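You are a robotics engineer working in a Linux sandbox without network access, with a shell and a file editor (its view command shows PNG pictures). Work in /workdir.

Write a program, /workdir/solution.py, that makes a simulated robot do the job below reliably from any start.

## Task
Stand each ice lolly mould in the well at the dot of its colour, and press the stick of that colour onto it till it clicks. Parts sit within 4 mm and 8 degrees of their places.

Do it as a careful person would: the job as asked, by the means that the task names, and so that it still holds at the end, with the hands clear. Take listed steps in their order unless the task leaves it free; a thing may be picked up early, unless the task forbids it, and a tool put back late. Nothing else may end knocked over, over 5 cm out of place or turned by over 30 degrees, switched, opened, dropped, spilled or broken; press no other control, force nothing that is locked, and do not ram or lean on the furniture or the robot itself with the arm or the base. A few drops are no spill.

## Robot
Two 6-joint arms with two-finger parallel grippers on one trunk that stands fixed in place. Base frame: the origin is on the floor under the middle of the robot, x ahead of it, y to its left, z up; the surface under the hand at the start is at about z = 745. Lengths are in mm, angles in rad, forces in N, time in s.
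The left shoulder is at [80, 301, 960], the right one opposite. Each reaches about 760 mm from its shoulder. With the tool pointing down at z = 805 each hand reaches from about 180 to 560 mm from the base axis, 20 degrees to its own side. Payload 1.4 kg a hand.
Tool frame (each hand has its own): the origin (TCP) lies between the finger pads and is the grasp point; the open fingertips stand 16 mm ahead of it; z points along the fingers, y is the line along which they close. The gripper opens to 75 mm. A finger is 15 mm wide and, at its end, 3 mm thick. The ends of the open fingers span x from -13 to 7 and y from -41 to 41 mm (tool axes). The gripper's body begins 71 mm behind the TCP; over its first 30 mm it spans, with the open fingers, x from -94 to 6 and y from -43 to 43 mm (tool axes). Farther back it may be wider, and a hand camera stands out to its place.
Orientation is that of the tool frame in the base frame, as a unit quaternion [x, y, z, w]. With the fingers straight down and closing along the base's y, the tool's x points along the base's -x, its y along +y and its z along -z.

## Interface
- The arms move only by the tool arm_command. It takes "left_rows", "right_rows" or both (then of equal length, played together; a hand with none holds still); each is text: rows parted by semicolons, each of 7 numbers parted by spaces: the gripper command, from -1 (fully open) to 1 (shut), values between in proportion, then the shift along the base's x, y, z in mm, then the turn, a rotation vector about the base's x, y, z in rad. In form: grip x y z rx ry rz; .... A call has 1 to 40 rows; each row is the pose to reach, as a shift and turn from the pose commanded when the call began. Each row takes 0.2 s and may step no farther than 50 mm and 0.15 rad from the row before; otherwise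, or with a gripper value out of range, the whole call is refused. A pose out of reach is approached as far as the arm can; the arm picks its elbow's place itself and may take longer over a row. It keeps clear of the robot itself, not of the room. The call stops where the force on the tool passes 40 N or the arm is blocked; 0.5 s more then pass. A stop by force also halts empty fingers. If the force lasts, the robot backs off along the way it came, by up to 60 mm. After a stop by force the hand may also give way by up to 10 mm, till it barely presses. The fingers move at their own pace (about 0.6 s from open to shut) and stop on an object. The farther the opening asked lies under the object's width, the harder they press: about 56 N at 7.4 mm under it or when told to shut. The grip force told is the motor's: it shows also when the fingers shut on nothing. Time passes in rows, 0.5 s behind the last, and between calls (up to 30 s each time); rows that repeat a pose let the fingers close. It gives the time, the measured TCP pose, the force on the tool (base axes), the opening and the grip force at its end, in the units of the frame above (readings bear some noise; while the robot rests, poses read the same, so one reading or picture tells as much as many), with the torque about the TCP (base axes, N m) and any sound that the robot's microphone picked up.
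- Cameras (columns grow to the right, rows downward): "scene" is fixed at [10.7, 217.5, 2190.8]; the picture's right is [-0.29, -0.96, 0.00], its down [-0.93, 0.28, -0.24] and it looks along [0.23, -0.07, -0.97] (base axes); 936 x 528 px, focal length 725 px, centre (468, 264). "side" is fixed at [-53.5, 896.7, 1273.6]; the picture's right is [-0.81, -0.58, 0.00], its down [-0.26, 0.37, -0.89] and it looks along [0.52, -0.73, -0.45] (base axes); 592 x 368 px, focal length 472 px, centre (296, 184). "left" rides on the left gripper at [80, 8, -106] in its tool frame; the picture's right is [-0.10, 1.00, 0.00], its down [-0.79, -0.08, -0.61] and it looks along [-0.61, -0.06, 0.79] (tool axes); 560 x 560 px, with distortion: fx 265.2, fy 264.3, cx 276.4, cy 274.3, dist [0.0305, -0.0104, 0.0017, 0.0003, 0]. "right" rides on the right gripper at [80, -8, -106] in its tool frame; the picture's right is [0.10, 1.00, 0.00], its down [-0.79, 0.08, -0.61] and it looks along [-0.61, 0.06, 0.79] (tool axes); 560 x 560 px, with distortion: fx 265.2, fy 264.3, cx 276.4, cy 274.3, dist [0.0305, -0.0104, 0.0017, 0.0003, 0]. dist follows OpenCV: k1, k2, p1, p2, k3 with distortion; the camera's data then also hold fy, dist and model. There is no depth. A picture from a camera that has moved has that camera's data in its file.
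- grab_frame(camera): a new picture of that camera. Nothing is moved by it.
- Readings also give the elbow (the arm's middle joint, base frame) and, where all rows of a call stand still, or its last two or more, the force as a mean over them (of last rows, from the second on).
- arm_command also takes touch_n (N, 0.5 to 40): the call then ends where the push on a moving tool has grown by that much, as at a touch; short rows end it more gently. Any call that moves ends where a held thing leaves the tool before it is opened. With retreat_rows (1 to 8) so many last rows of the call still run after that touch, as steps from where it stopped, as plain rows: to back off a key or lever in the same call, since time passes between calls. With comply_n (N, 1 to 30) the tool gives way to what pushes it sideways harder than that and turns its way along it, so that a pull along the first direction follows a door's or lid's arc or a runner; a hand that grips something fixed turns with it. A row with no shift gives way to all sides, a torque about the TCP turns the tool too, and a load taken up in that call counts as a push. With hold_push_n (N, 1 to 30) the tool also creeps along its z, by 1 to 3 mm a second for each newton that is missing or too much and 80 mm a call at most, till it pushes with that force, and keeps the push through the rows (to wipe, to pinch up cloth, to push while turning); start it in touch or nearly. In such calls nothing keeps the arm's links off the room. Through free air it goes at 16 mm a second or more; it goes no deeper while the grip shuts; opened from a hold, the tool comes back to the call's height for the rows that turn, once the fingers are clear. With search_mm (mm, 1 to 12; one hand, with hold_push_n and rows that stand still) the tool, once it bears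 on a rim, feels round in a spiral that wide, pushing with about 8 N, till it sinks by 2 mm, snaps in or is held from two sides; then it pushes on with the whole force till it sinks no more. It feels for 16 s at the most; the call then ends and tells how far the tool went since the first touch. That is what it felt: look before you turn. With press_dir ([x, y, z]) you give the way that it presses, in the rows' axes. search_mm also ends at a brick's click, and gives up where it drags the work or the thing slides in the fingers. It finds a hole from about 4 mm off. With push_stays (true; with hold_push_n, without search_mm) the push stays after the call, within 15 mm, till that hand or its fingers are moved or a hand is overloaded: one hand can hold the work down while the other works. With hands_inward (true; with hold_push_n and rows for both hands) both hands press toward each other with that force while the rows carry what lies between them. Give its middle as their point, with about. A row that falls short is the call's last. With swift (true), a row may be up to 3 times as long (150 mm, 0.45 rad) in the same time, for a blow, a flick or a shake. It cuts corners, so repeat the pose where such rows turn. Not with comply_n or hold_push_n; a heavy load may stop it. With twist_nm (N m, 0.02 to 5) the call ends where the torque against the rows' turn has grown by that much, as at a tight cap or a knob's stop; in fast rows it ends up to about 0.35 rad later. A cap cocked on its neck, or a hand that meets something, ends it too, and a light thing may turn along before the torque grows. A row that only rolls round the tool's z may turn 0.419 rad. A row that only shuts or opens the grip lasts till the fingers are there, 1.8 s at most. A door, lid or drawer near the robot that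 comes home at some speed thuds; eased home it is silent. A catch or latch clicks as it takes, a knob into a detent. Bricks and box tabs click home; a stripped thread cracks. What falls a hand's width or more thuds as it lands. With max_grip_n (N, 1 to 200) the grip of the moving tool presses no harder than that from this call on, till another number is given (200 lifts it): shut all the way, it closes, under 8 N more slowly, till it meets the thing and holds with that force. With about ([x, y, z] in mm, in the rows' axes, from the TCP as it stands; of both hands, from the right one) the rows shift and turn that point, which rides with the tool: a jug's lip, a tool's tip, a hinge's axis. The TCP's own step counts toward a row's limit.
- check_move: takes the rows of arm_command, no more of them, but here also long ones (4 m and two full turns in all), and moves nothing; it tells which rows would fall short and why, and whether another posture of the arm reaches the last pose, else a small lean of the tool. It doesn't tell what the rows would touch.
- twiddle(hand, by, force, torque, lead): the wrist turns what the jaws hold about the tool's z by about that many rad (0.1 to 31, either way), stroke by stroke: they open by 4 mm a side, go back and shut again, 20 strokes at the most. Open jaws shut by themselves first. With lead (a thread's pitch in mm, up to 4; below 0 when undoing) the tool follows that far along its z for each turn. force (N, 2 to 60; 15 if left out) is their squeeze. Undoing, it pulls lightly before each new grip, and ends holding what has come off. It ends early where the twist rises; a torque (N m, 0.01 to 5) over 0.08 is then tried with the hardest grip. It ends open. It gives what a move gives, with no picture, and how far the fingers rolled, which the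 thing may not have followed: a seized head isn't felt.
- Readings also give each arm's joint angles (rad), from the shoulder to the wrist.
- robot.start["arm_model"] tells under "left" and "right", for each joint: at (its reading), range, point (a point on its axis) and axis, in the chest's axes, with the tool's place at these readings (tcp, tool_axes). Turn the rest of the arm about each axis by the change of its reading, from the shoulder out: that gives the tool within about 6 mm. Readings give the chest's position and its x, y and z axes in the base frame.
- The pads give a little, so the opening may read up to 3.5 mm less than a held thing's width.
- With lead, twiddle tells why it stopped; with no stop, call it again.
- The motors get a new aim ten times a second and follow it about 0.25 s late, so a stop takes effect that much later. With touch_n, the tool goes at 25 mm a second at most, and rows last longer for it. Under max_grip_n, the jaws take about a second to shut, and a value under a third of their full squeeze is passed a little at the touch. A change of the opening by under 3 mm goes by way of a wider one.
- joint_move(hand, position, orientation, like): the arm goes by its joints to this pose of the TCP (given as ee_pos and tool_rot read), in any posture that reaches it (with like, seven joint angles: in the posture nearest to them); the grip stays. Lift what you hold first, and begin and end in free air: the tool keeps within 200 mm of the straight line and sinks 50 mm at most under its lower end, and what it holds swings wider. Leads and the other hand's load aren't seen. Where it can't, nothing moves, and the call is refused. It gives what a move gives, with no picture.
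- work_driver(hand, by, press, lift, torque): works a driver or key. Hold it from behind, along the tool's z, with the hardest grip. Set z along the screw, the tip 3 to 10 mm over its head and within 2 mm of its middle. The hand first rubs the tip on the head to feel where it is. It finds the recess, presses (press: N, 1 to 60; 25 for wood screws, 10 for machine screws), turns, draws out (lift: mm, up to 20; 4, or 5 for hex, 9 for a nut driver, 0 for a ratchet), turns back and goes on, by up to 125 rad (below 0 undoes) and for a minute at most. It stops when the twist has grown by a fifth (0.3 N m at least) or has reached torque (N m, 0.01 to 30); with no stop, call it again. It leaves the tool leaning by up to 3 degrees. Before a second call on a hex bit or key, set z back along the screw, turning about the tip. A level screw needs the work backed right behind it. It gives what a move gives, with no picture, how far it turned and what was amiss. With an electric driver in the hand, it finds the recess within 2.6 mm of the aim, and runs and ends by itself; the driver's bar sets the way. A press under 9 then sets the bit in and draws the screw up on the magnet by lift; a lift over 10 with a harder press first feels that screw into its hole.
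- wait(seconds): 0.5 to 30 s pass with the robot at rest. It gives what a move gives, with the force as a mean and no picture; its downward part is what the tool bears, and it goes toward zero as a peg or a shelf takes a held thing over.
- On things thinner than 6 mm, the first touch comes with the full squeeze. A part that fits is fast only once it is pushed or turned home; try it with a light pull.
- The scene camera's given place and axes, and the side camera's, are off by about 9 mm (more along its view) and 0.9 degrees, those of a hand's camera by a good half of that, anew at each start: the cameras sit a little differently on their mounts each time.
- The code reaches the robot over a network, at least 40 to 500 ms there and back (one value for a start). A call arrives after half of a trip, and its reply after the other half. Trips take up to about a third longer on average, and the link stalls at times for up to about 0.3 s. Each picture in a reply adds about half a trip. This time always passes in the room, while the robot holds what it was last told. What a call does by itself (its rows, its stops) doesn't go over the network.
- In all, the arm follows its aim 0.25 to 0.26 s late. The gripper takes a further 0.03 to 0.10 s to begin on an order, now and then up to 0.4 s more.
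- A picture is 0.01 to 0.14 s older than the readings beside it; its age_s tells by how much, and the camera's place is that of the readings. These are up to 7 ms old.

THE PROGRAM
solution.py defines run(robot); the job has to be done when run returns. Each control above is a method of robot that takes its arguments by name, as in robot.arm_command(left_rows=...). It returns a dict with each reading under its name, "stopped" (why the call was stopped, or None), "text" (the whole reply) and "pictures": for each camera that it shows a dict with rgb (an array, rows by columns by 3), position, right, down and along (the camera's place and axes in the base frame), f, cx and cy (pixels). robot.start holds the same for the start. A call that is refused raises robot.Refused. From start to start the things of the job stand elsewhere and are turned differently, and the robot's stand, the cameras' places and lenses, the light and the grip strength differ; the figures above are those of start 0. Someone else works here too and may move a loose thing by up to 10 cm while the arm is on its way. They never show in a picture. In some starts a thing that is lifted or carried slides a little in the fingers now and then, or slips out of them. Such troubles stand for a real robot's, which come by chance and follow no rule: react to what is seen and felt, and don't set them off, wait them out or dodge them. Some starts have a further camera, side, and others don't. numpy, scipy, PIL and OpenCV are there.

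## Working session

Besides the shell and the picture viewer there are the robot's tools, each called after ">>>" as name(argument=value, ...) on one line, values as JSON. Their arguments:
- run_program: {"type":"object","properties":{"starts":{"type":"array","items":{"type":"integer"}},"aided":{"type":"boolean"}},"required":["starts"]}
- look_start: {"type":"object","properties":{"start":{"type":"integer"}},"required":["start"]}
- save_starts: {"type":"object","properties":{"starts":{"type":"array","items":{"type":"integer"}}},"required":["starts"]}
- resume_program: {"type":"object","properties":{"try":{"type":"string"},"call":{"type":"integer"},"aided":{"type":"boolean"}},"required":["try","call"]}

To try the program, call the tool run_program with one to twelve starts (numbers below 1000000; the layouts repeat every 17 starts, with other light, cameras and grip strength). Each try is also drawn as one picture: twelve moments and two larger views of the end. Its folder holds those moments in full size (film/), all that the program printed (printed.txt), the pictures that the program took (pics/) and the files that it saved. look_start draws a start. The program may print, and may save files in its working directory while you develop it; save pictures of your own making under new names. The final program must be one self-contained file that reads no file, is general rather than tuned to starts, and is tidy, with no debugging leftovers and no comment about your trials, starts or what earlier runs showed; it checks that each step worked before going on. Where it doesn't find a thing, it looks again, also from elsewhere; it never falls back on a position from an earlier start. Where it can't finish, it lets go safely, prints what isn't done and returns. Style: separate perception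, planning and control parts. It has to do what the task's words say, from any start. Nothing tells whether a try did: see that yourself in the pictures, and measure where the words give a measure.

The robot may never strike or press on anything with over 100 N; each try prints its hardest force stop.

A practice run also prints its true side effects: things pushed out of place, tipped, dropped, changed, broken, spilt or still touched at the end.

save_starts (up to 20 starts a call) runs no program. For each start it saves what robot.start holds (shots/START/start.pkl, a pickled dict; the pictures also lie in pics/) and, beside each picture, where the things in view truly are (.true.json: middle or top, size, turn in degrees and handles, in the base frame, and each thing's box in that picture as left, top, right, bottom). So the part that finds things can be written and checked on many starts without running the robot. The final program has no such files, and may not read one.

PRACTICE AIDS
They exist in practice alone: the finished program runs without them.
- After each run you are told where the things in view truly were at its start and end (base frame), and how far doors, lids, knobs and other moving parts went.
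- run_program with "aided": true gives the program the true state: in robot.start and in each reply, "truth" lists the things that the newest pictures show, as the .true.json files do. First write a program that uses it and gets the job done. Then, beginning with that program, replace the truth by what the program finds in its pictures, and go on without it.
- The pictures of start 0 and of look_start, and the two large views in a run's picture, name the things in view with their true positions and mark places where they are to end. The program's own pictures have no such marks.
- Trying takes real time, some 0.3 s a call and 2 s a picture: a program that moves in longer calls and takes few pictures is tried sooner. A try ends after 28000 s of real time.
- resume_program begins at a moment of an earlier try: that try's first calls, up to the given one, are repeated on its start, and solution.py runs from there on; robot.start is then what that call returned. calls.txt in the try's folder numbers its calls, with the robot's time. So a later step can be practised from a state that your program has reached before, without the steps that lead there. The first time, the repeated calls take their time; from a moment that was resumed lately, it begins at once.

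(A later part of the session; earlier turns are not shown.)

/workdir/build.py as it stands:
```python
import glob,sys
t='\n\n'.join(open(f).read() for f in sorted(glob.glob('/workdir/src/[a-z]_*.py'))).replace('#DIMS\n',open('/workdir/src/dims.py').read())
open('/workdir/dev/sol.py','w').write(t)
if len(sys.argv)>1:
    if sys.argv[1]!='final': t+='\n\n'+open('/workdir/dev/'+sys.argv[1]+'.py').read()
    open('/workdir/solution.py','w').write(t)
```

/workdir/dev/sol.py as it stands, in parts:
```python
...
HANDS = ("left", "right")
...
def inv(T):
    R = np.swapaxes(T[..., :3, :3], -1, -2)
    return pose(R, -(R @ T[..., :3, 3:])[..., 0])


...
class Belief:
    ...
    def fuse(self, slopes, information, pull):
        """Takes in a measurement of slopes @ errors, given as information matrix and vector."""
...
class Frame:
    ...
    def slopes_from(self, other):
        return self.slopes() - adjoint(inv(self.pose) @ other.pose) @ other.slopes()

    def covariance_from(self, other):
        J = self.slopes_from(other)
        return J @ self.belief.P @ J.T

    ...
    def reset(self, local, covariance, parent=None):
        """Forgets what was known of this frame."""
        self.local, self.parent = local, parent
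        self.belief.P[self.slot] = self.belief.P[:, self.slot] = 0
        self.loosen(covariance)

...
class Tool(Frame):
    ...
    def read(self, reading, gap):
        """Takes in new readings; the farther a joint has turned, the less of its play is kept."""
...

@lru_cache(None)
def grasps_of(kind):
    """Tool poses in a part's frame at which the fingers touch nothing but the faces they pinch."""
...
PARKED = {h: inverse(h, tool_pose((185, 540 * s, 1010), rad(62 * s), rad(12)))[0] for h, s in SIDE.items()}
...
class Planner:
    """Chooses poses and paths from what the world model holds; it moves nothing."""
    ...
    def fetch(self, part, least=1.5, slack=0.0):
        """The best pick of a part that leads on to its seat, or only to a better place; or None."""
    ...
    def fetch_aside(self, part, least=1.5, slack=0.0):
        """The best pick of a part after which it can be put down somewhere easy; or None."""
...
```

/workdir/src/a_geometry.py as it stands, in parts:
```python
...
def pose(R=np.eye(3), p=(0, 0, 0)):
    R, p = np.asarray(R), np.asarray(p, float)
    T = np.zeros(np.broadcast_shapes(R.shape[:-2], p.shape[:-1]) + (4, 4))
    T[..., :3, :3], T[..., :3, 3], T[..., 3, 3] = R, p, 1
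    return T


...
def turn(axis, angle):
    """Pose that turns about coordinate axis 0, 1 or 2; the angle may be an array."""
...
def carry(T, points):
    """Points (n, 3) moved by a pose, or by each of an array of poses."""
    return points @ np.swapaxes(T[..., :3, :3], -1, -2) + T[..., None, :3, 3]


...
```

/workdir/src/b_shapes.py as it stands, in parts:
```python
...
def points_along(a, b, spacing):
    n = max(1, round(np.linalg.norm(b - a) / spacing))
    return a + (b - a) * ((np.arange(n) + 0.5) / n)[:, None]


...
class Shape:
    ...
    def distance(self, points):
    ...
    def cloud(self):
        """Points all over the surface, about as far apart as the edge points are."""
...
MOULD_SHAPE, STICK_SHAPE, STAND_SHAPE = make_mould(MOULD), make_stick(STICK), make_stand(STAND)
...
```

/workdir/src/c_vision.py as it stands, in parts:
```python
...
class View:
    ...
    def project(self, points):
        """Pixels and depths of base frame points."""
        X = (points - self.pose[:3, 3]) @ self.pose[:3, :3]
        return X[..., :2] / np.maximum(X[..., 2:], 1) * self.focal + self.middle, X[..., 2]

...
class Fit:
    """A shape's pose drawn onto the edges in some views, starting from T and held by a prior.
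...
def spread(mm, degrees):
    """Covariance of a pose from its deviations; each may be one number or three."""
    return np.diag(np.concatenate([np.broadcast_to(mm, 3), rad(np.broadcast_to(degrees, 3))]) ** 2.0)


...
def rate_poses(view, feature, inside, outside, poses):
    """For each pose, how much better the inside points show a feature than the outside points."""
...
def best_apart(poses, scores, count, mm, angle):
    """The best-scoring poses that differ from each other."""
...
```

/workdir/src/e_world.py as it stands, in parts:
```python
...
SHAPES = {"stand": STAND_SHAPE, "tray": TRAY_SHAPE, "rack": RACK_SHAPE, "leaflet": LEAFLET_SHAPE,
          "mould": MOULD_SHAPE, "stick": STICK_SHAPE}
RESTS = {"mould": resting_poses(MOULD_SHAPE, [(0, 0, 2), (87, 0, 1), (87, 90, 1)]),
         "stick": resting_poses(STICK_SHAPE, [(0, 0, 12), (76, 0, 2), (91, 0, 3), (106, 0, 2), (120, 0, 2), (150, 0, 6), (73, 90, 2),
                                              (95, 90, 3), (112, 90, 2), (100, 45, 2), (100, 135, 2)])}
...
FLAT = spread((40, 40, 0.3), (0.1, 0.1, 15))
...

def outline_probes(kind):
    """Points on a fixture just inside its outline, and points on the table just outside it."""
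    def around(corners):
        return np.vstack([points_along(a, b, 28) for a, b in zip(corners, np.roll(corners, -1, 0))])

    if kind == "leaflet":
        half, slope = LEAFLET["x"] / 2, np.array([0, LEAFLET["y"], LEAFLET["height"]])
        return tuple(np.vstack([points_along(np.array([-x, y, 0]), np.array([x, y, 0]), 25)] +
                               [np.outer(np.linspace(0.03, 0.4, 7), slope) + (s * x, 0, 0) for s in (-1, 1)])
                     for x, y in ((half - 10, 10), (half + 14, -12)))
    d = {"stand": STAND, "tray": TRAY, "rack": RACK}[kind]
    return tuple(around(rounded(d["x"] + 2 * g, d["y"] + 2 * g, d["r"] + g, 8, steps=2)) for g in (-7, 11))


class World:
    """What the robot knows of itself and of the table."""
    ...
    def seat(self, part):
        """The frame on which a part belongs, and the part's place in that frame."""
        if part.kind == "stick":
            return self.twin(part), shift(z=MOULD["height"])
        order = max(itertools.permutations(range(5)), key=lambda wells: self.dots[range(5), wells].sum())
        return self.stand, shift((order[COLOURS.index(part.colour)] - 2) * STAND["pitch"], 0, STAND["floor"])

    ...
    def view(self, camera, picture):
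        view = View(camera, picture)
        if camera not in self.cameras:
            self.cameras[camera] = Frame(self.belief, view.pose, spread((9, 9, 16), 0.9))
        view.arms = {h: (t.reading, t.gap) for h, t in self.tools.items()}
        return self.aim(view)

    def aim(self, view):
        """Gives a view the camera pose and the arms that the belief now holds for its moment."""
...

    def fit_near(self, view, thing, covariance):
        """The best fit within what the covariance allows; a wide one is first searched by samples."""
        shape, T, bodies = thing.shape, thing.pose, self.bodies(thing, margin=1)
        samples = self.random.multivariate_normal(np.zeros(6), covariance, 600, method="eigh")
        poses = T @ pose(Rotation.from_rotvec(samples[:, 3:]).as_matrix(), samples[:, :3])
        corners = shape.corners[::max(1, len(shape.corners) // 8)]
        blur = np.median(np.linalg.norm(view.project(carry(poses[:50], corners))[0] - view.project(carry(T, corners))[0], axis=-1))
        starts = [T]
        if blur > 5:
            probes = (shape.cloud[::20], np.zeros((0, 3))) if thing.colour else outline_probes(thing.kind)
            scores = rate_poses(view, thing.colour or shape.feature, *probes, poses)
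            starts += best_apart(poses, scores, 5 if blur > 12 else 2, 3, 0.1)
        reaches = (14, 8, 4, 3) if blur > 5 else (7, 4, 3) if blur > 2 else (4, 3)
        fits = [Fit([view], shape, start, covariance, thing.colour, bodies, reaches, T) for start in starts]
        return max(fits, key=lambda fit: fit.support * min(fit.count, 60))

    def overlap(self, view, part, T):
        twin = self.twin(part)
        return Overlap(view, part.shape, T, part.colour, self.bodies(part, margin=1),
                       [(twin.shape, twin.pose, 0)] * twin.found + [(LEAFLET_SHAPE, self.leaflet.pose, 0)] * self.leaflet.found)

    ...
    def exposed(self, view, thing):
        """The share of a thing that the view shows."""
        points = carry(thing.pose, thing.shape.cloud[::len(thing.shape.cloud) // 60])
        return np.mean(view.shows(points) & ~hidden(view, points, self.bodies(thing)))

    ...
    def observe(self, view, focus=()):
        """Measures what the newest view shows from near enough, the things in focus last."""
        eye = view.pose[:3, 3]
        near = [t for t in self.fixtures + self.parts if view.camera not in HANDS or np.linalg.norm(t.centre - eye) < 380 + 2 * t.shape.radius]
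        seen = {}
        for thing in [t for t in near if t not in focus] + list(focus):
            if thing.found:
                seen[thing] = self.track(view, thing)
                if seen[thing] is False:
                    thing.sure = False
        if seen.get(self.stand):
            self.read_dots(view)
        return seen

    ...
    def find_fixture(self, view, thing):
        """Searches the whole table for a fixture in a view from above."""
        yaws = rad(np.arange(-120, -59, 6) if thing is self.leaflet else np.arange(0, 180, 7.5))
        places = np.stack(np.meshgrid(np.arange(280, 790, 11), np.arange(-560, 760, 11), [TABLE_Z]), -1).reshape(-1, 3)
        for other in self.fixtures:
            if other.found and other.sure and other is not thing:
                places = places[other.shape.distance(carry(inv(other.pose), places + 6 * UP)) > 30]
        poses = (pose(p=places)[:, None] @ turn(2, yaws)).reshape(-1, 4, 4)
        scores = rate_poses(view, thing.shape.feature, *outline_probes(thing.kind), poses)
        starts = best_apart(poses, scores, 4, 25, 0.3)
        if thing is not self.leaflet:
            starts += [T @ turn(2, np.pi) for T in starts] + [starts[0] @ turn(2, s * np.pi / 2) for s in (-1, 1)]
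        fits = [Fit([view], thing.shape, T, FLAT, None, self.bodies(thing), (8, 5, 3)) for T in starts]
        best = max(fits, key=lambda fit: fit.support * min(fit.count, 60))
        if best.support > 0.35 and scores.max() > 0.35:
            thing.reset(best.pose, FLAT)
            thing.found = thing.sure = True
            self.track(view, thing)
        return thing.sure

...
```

View /workdir/v/a.png

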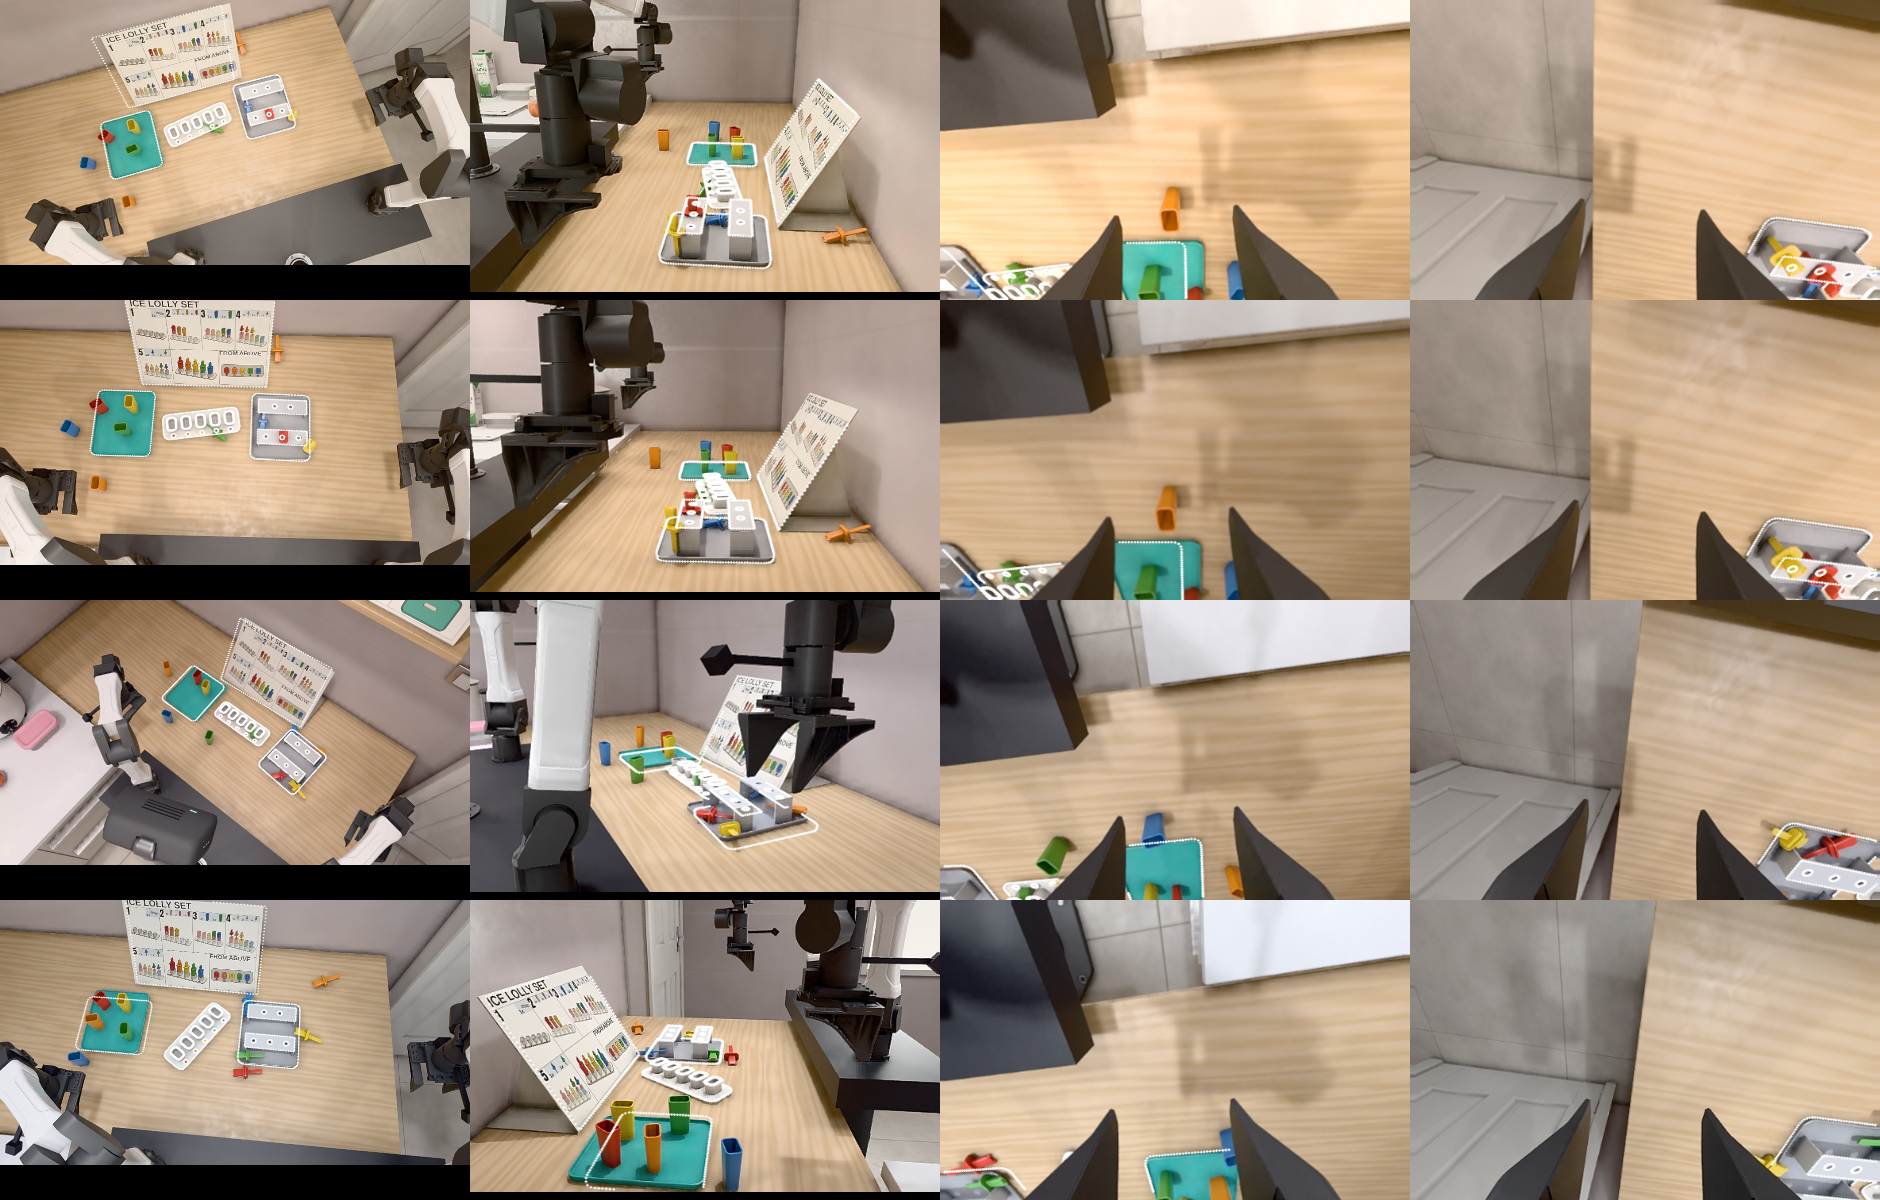

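```bash
cd /workdir; python3 - <<'E'
s=open('src/e_world.py').read()
s=s.replace('''def outline_probes(kind):''','''@lru_cache(None)
def probes(kind):''').replace('''    """Points on a fixture just inside its outline, and points on the table just outside it."""
    def around(corners):
        return np.vstack([points_along(a, b, 28) for a, b in zip(corners, np.roll(corners, -1, 0))])

''','''    """Points on a thing just inside its outline, and points on the table just outside it."""
    def around(corners):
        return np.vstack([points_along(a, b, 28) for a, b in zip(corners, np.roll(corners, -1, 0))])

    if kind in ("mould", "stick"):
        return SHAPES[kind].cloud[::25], np.zeros((0, 3))
''').replace("*outline_probes(thing.kind)","*probes(thing.kind)")
a=s.index("    def fit_near(");b=s.index("    def overlap(")
s=s[:a]+'''    def samples(self, mean, covariance, count):
        vectors = self.random.multivariate_normal(mean, covariance, count, method="eigh")
        return vectors, pose(Rotation.from_rotvec(vectors[:, 3:]).as_matrix(), vectors[:, :3])

    def blur(self, view, thing, covariance):
        """By how many pixels a thing may typically be off in the view."""
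        corners = thing.shape.corners[::max(1, len(thing.shape.corners) // 8)]
        moved = carry(thing.pose @ self.samples(np.zeros(6), covariance, 50)[1], corners)
        return np.median(np.linalg.norm(view.project(moved)[0] - view.project(carry(thing.pose, corners))[0], axis=-1))

    def register(self, view):
        """Finds a camera whose pose is little known, from all the things that it should see at once."""
        camera = self.cameras[view.camera]
        things = [t for t in self.fixtures + self.parts if t.sure and self.exposed(view, t) > 0.15]
        if not things:
            return
        anchor = min(things, key=lambda t: np.trace(t.covariance_from(camera)[:3, :3]))
        mean, covariance = np.zeros(6), anchor.covariance_from(camera)
        if self.blur(view, anchor, covariance) < 5:
            return
        covariance, stiffness = 1.5 * covariance, np.linalg.inv(covariance + spread(1, 0.1))
        for count in (3000, 800, 800, 800):
            vectors, moves = self.samples(mean, covariance, count)
            moves = anchor.pose @ moves @ inv(anchor.pose)
            scores = sum(rate_poses(view, t.colour or t.shape.feature, *probes(t.kind), moves @ t.pose) for t in things)
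            best = vectors[np.argsort(0.004 * (vectors @ stiffness * vectors).sum(1) - scores)[:30]]
            mean, covariance = best.mean(0), 1.5 * np.cov(best.T)
        information = np.linalg.inv(covariance + spread(4, 1.5))
        self.belief.fuse(anchor.slopes_from(camera), information, information @ mean)
        self.aim(view)

    def fit_near(self, view, thing, covariance):
        """The best fit within what the covariance allows; a wide one is first searched by samples."""
        T, blur, bodies = thing.pose, self.blur(view, thing, covariance), self.bodies(thing, margin=1)
        starts = [T]
        if blur > 5:
            poses = T @ self.samples(np.zeros(6), covariance, 600)[1]
            scores = rate_poses(view, thing.colour or thing.shape.feature, *probes(thing.kind), poses)
            starts += best_apart(poses, scores, 5 if blur > 12 else 2, 3, 0.1)
        reaches = (14, 8, 4, 3) if blur > 5 else (7, 4, 3) if blur > 2 else (4, 3)
        fits = [Fit([view], thing.shape, start, covariance, thing.colour, bodies, reaches, T) for start in starts]
        return max(fits, key=lambda fit: fit.support * min(fit.count, 60))

'''+s[b:]
s=s.replace('''        eye = view.pose[:3, 3]
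        near = [t''','''        self.register(view)
        eye = view.pose[:3, 3]
        near = [t''')
s=s.replace('''        best = max(fits, key=lambda fit: fit.support * min(fit.count, 60))
        if best.support > 0.35 and scores.max() > 0.35:''','''        scores = rate_poses(view, thing.shape.feature, *probes(thing.kind), np.array([fit.pose for fit in fits]))
        score, best = max(zip(scores, fits), key=lambda pair: pair[0] + pair[1].support * min(1, pair[1].count / 60))
        if best.support > 0.35 and score > 0.3:''')
s=s.replace("starts += [T @ turn(2, np.pi) for T in starts] + [starts[0] @ turn(2, s * np.pi / 2) for s in (-1, 1)]","starts = [T @ turn(2, k * np.pi / 2) for T in starts for k in (range(4) if T is starts[0] else (0, 2))]")
s=s.replace("fits = [Fit([view], thing.shape, T, FLAT, None, self.bodies(thing), (8, 5, 3)) for T in starts]","fits = [Fit([view], thing.shape, T, FLAT, None, self.bodies(thing), (10, 6, 3)) for T in starts]")
open('src/e_world.py','w').write(s)
E
python3 build.py; cd dev; export OMP_NUM_THREADS=1 OPENBLAS_NUM_THREADS=1; (python3 mkstates.py 7 15 5 > m1.txt 2>&1 &  python3 mkstates.py 16 12 2 > m2.txt 2>&1; wait); cat m1.txt m2.txt
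cat > t12.py <<'E'
from viz import *
def mkworld(lay):
    S=pickle.load(open(f'/workdir/dev/state{lay}.pkl','rb'));w=World();w.surveyed=True;w.dots=np.eye(5)
    for h in HANDS: w.tools[h].read(PARKED[h],75)
    for t in w.fixtures+w.parts: t.reset(S[str(t)],spread(1,1));t.found=t.sure=True
    return w
def desc(g):
    T=g['pose'];return 'hold%d ang%.0f op%.0f'%(g['hold'],np.degrees(np.arccos(-T[2,2])),g['opening']-g['width'])
if __name__=='__main__':
  for lay in map(int,sys.argv[1:]):
    w=mkworld(lay);P=Planner(w);out=[]
    for c,t in w.sticks.items():
        if STAND_SHAPE.distance(carry(inv(w.stand.pose)@t.pose,STICK_SHAPE.cloud)).min()<5:
            p=P.fetch_aside(t);out.append(f'aside {c} '+(f'{p.hand[0]} {desc(p.grasp)} c{p.cost:.1f}' if p else 'NONE'));t.reset(pose(p=(-10,-150,0))@RESTS['stick'][12+48+3]@np.eye(4),spread(1,1));t.local[:2,3]=(300,-200)
    for group in (w.moulds,w.sticks):
        todo=list(group.values())
        while todo:
            for t in todo:
                t0=time.time();p=P.fetch(t)
                if p: break
            else:
                t=todo[0];p=P.fetch_aside(t)
            T=t.pose@p.grasp['pose'] if p else None
            out.append(f"{t.colour[0]}{t.kind[0]}:"+(f"{p.hand[0]} H{p.handovers} {desc(p.grasp)} tilt{np.degrees(np.arccos(-T[2,2])):.0f} c{p.cost:.1f}" if p else 'NONE')+f' {time.time()-t0:.0f}s')
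            todo.remove(t);f,l=w.seat(t);t.reset(l,spread(1,1),f)
    print(lay,' | '.join(out),flush=True)
E
time python3 t12.py 0 1
```

```text
7 4 ['orange stick off 9mm 12deg r0.87']
24 4 []
  bad: [] 14
15 4 []
32 4 []
  bad: [] 14
5 4 []
22 3 ['stand missing', 'blue stick off 36mm 1deg r0.83']
  bad: [] 14
16 4 ['red stick off 12mm 3deg r0.87']
33 4 []
  bad: [] 14
12 4 []
29 4 ['yellow stick missing']
  bad: [] 14
2 3 ['rack missing']
19 4 []
  bad: [] 14
0 rm:l H0 hold0 ang30 op20 tilt30 c0.8 0s | om:l H0 hold1 ang15 op20 tilt15 c1.0 0s | ym:l H0 hold0 ang15 op20 tilt15 c1.2 0s | gm:l H0 hold0 ang15 op20 tilt15 c1.0 0s | bm:l H0 hold0 ang15 op20 tilt15 c1.2 0s | os:l H0 hold0 ang45 op20 tilt45 c1.8 0s | ys:r H1 hold6 ang120 op20 tilt21 c5.1 0s | gs:r H1 hold8 ang120 op20 tilt13 c5.1 0s | bs:l H0 hold0 ang30 op20 tilt32 c1.1 0s | rs:NONE 0s
1 rm:l H0 hold1 ang15 op20 tilt15 c1.0 0s | om:l H0 hold1 ang15 op20 tilt15 c1.0 0s | ym:l H0 hold0 ang15 op20 tilt15 c1.4 0s | gm:l H0 hold1 ang15 op20 tilt15 c0.8 0s | bm:l H0 hold1 ang30 op20 tilt30 c1.4 0s | rs:l H0 hold2 ang45 op20 tilt48 c5.9 0s | ys:r H1 hold8 ang75 op11 tilt34 c6.8 0s | gs:r H1 hold8 ang105 op20 tilt2 c7.0 0s | bs:l H0 hold0 ang45 op20 tilt46 c1.9 0s | os:NONE 0s
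real	0m4.764s
user	0m4.687s
sys	0m0.076s
```

```bash
cd /workdir && ls -la . src dev && wc -l src/*.py
```

```text
.:
total 116
drwxr-xr-x  9 agent agent  4096 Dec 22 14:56 .
drwxr-xr-x 22 root  root   4096 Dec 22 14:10 ..
-rw-r--r--  1 agent agent   348 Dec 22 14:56 build.py
drwxr-xr-x  3 agent agent  4096 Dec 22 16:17 dev
-rw-r--r--  1 agent agent   617 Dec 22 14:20 dump.py
-rw-r--r--  1 agent agent   761 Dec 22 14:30 kin0.py
drwxr-xr-x  2 agent agent  4096 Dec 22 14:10 pics
drwxr-xr-x 14 agent agent  4096 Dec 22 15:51 runs
drwxr-xr-x 36 agent agent  4096 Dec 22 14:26 shots
-rw-r--r--  1 agent agent 65038 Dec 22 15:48 solution.py
drwxr-xr-x  2 agent agent  4096 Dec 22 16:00 src
drwxr-xr-x  3 agent agent  4096 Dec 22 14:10 start0
drwxr-xr-x  2 agent agent  4096 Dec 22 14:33 v

dev:
total 856
drwxr-xr-x 3 agent agent   4096 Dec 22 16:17 .
drwxr-xr-x 9 agent agent   4096 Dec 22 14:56 ..
drwxr-xr-x 2 agent agent   4096 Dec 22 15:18 __pycache__
-rw-r--r-- 1 agent agent   2091 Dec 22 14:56 ba.py
-rw-r--r-- 1 agent agent   1710 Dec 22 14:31 base0.py
-rw-r--r-- 1 agent agent   1959 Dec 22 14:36 bot1.py
-rw-r--r-- 1 agent agent 603674 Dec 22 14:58 calrec.pkl
-rw-r--r-- 1 agent agent   2317 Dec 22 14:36 kin.py
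-rw-r--r-- 1 agent agent   1319 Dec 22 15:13 logged.py
-rw-r--r-- 1 agent agent    168 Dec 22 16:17 m1.txt
-rw-r--r-- 1 agent agent    153 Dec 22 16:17 m2.txt
-rw-r--r-- 1 agent agent   2336 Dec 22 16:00 mkstates.py
-rw-r--r-- 1 agent agent    583 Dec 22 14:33 mont.py
-rw-r--r-- 1 agent agent  87960 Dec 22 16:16 sol.py
-rw-r--r-- 1 agent agent   2532 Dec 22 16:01 state0.pkl
-rw-r--r-- 1 agent agent   2532 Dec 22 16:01 state1.pkl
-rw-r--r-- 1 agent agent   2532 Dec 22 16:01 state10.pkl
-rw-r--r-- 1 agent agent   2532 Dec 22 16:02 state11.pkl
-rw-r--r-- 1 agent agent   2532 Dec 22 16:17 state12.pkl
-rw-r--r-- 1 agent agent   2532 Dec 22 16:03 state13.pkl
-rw-r--r-- 1 agent agent   2532 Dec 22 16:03 state14.pkl
-rw-r--r-- 1 agent agent   2532 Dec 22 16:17 state15.pkl
-rw-r--r-- 1 agent agent   2532 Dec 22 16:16 state16.pkl
-rw-r--r-- 1 agent agent   2532 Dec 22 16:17 state2.pkl
-rw-r--r-- 1 agent agent   2532 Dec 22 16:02 state3.pkl
-rw-r--r-- 1 agent agent   2532 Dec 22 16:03 state4.pkl
-rw-r--r-- 1 agent agent   2532 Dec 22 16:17 state5.pkl
-rw-r--r-- 1 agent agent   2532 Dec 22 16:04 state6.pkl
-rw-r--r-- 1 agent agent   2532 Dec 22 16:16 state7.pkl
-rw-r--r-- 1 agent agent   2532 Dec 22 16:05 state8.pkl
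-rw-r--r-- 1 agent agent   2532 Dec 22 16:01 state9.pkl
-rw-r--r-- 1 agent agent    639 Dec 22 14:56 t1.py
-rw-r--r-- 1 agent agent   1241 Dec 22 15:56 t10.py
-rw-r--r-- 1 agent agent    642 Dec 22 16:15 t11.py
-rw-r--r-- 1 agent agent   1474 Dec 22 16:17 t12.py
-rw-r--r-- 1 agent agent   1287 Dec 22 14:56 t2.py
-rw-r--r-- 1 agent agent   1746 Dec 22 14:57 t3.py
-rw-r--r-- 1 agent agent   2069 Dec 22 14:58 t4.py
-rw-r--r-- 1 agent agent   2433 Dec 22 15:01 t5.py
-rw-r--r-- 1 agent agent    765 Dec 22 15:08 t6.py
-rw-r--r-- 1 agent agent   3645 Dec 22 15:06 t7.py
-rw-r--r-- 1 agent agent    974 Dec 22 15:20 t8.py
-rw-r--r-- 1 agent agent   2286 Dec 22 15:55 t9.py
-rw-r--r-- 1 agent agent   2113 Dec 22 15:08 viz.py
-rw-r--r-- 1 agent agent   1333 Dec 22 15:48 w_fric.py
-rw-r--r-- 1 agent agent   1108 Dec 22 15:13 w_survey.py

src:
total 116
drwxr-xr-x 2 agent agent  4096 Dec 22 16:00 .
drwxr-xr-x 9 agent agent  4096 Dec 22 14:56 ..
-rw-r--r-- 1 agent agent  5963 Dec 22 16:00 a_geometry.py
-rw-r--r-- 1 agent agent 12766 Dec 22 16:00 b_shapes.py
-rw-r--r-- 1 agent agent 19326 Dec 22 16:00 c_vision.py
-rw-r--r-- 1 agent agent  4848 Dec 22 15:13 d_belief.py
-rw-r--r-- 1 agent agent   809 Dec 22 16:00 dims.py
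-rw-r--r-- 1 agent agent 17426 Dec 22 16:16 e_world.py
-rw-r--r-- 1 agent agent  3726 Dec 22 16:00 f_grasps.py
-rw-r--r-- 1 agent agent 17587 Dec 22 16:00 g_planner.py
-rw-r--r-- 1 agent agent  5501 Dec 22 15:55 h_control.py
  165 src/a_geometry.py
  252 src/b_shapes.py
  379 src/c_vision.py
  127 src/d_belief.py
    9 src/dims.py
  301 src/e_world.py
   67 src/f_grasps.py
  298 src/g_planner.py
   96 src/h_control.py
 1694 total
```

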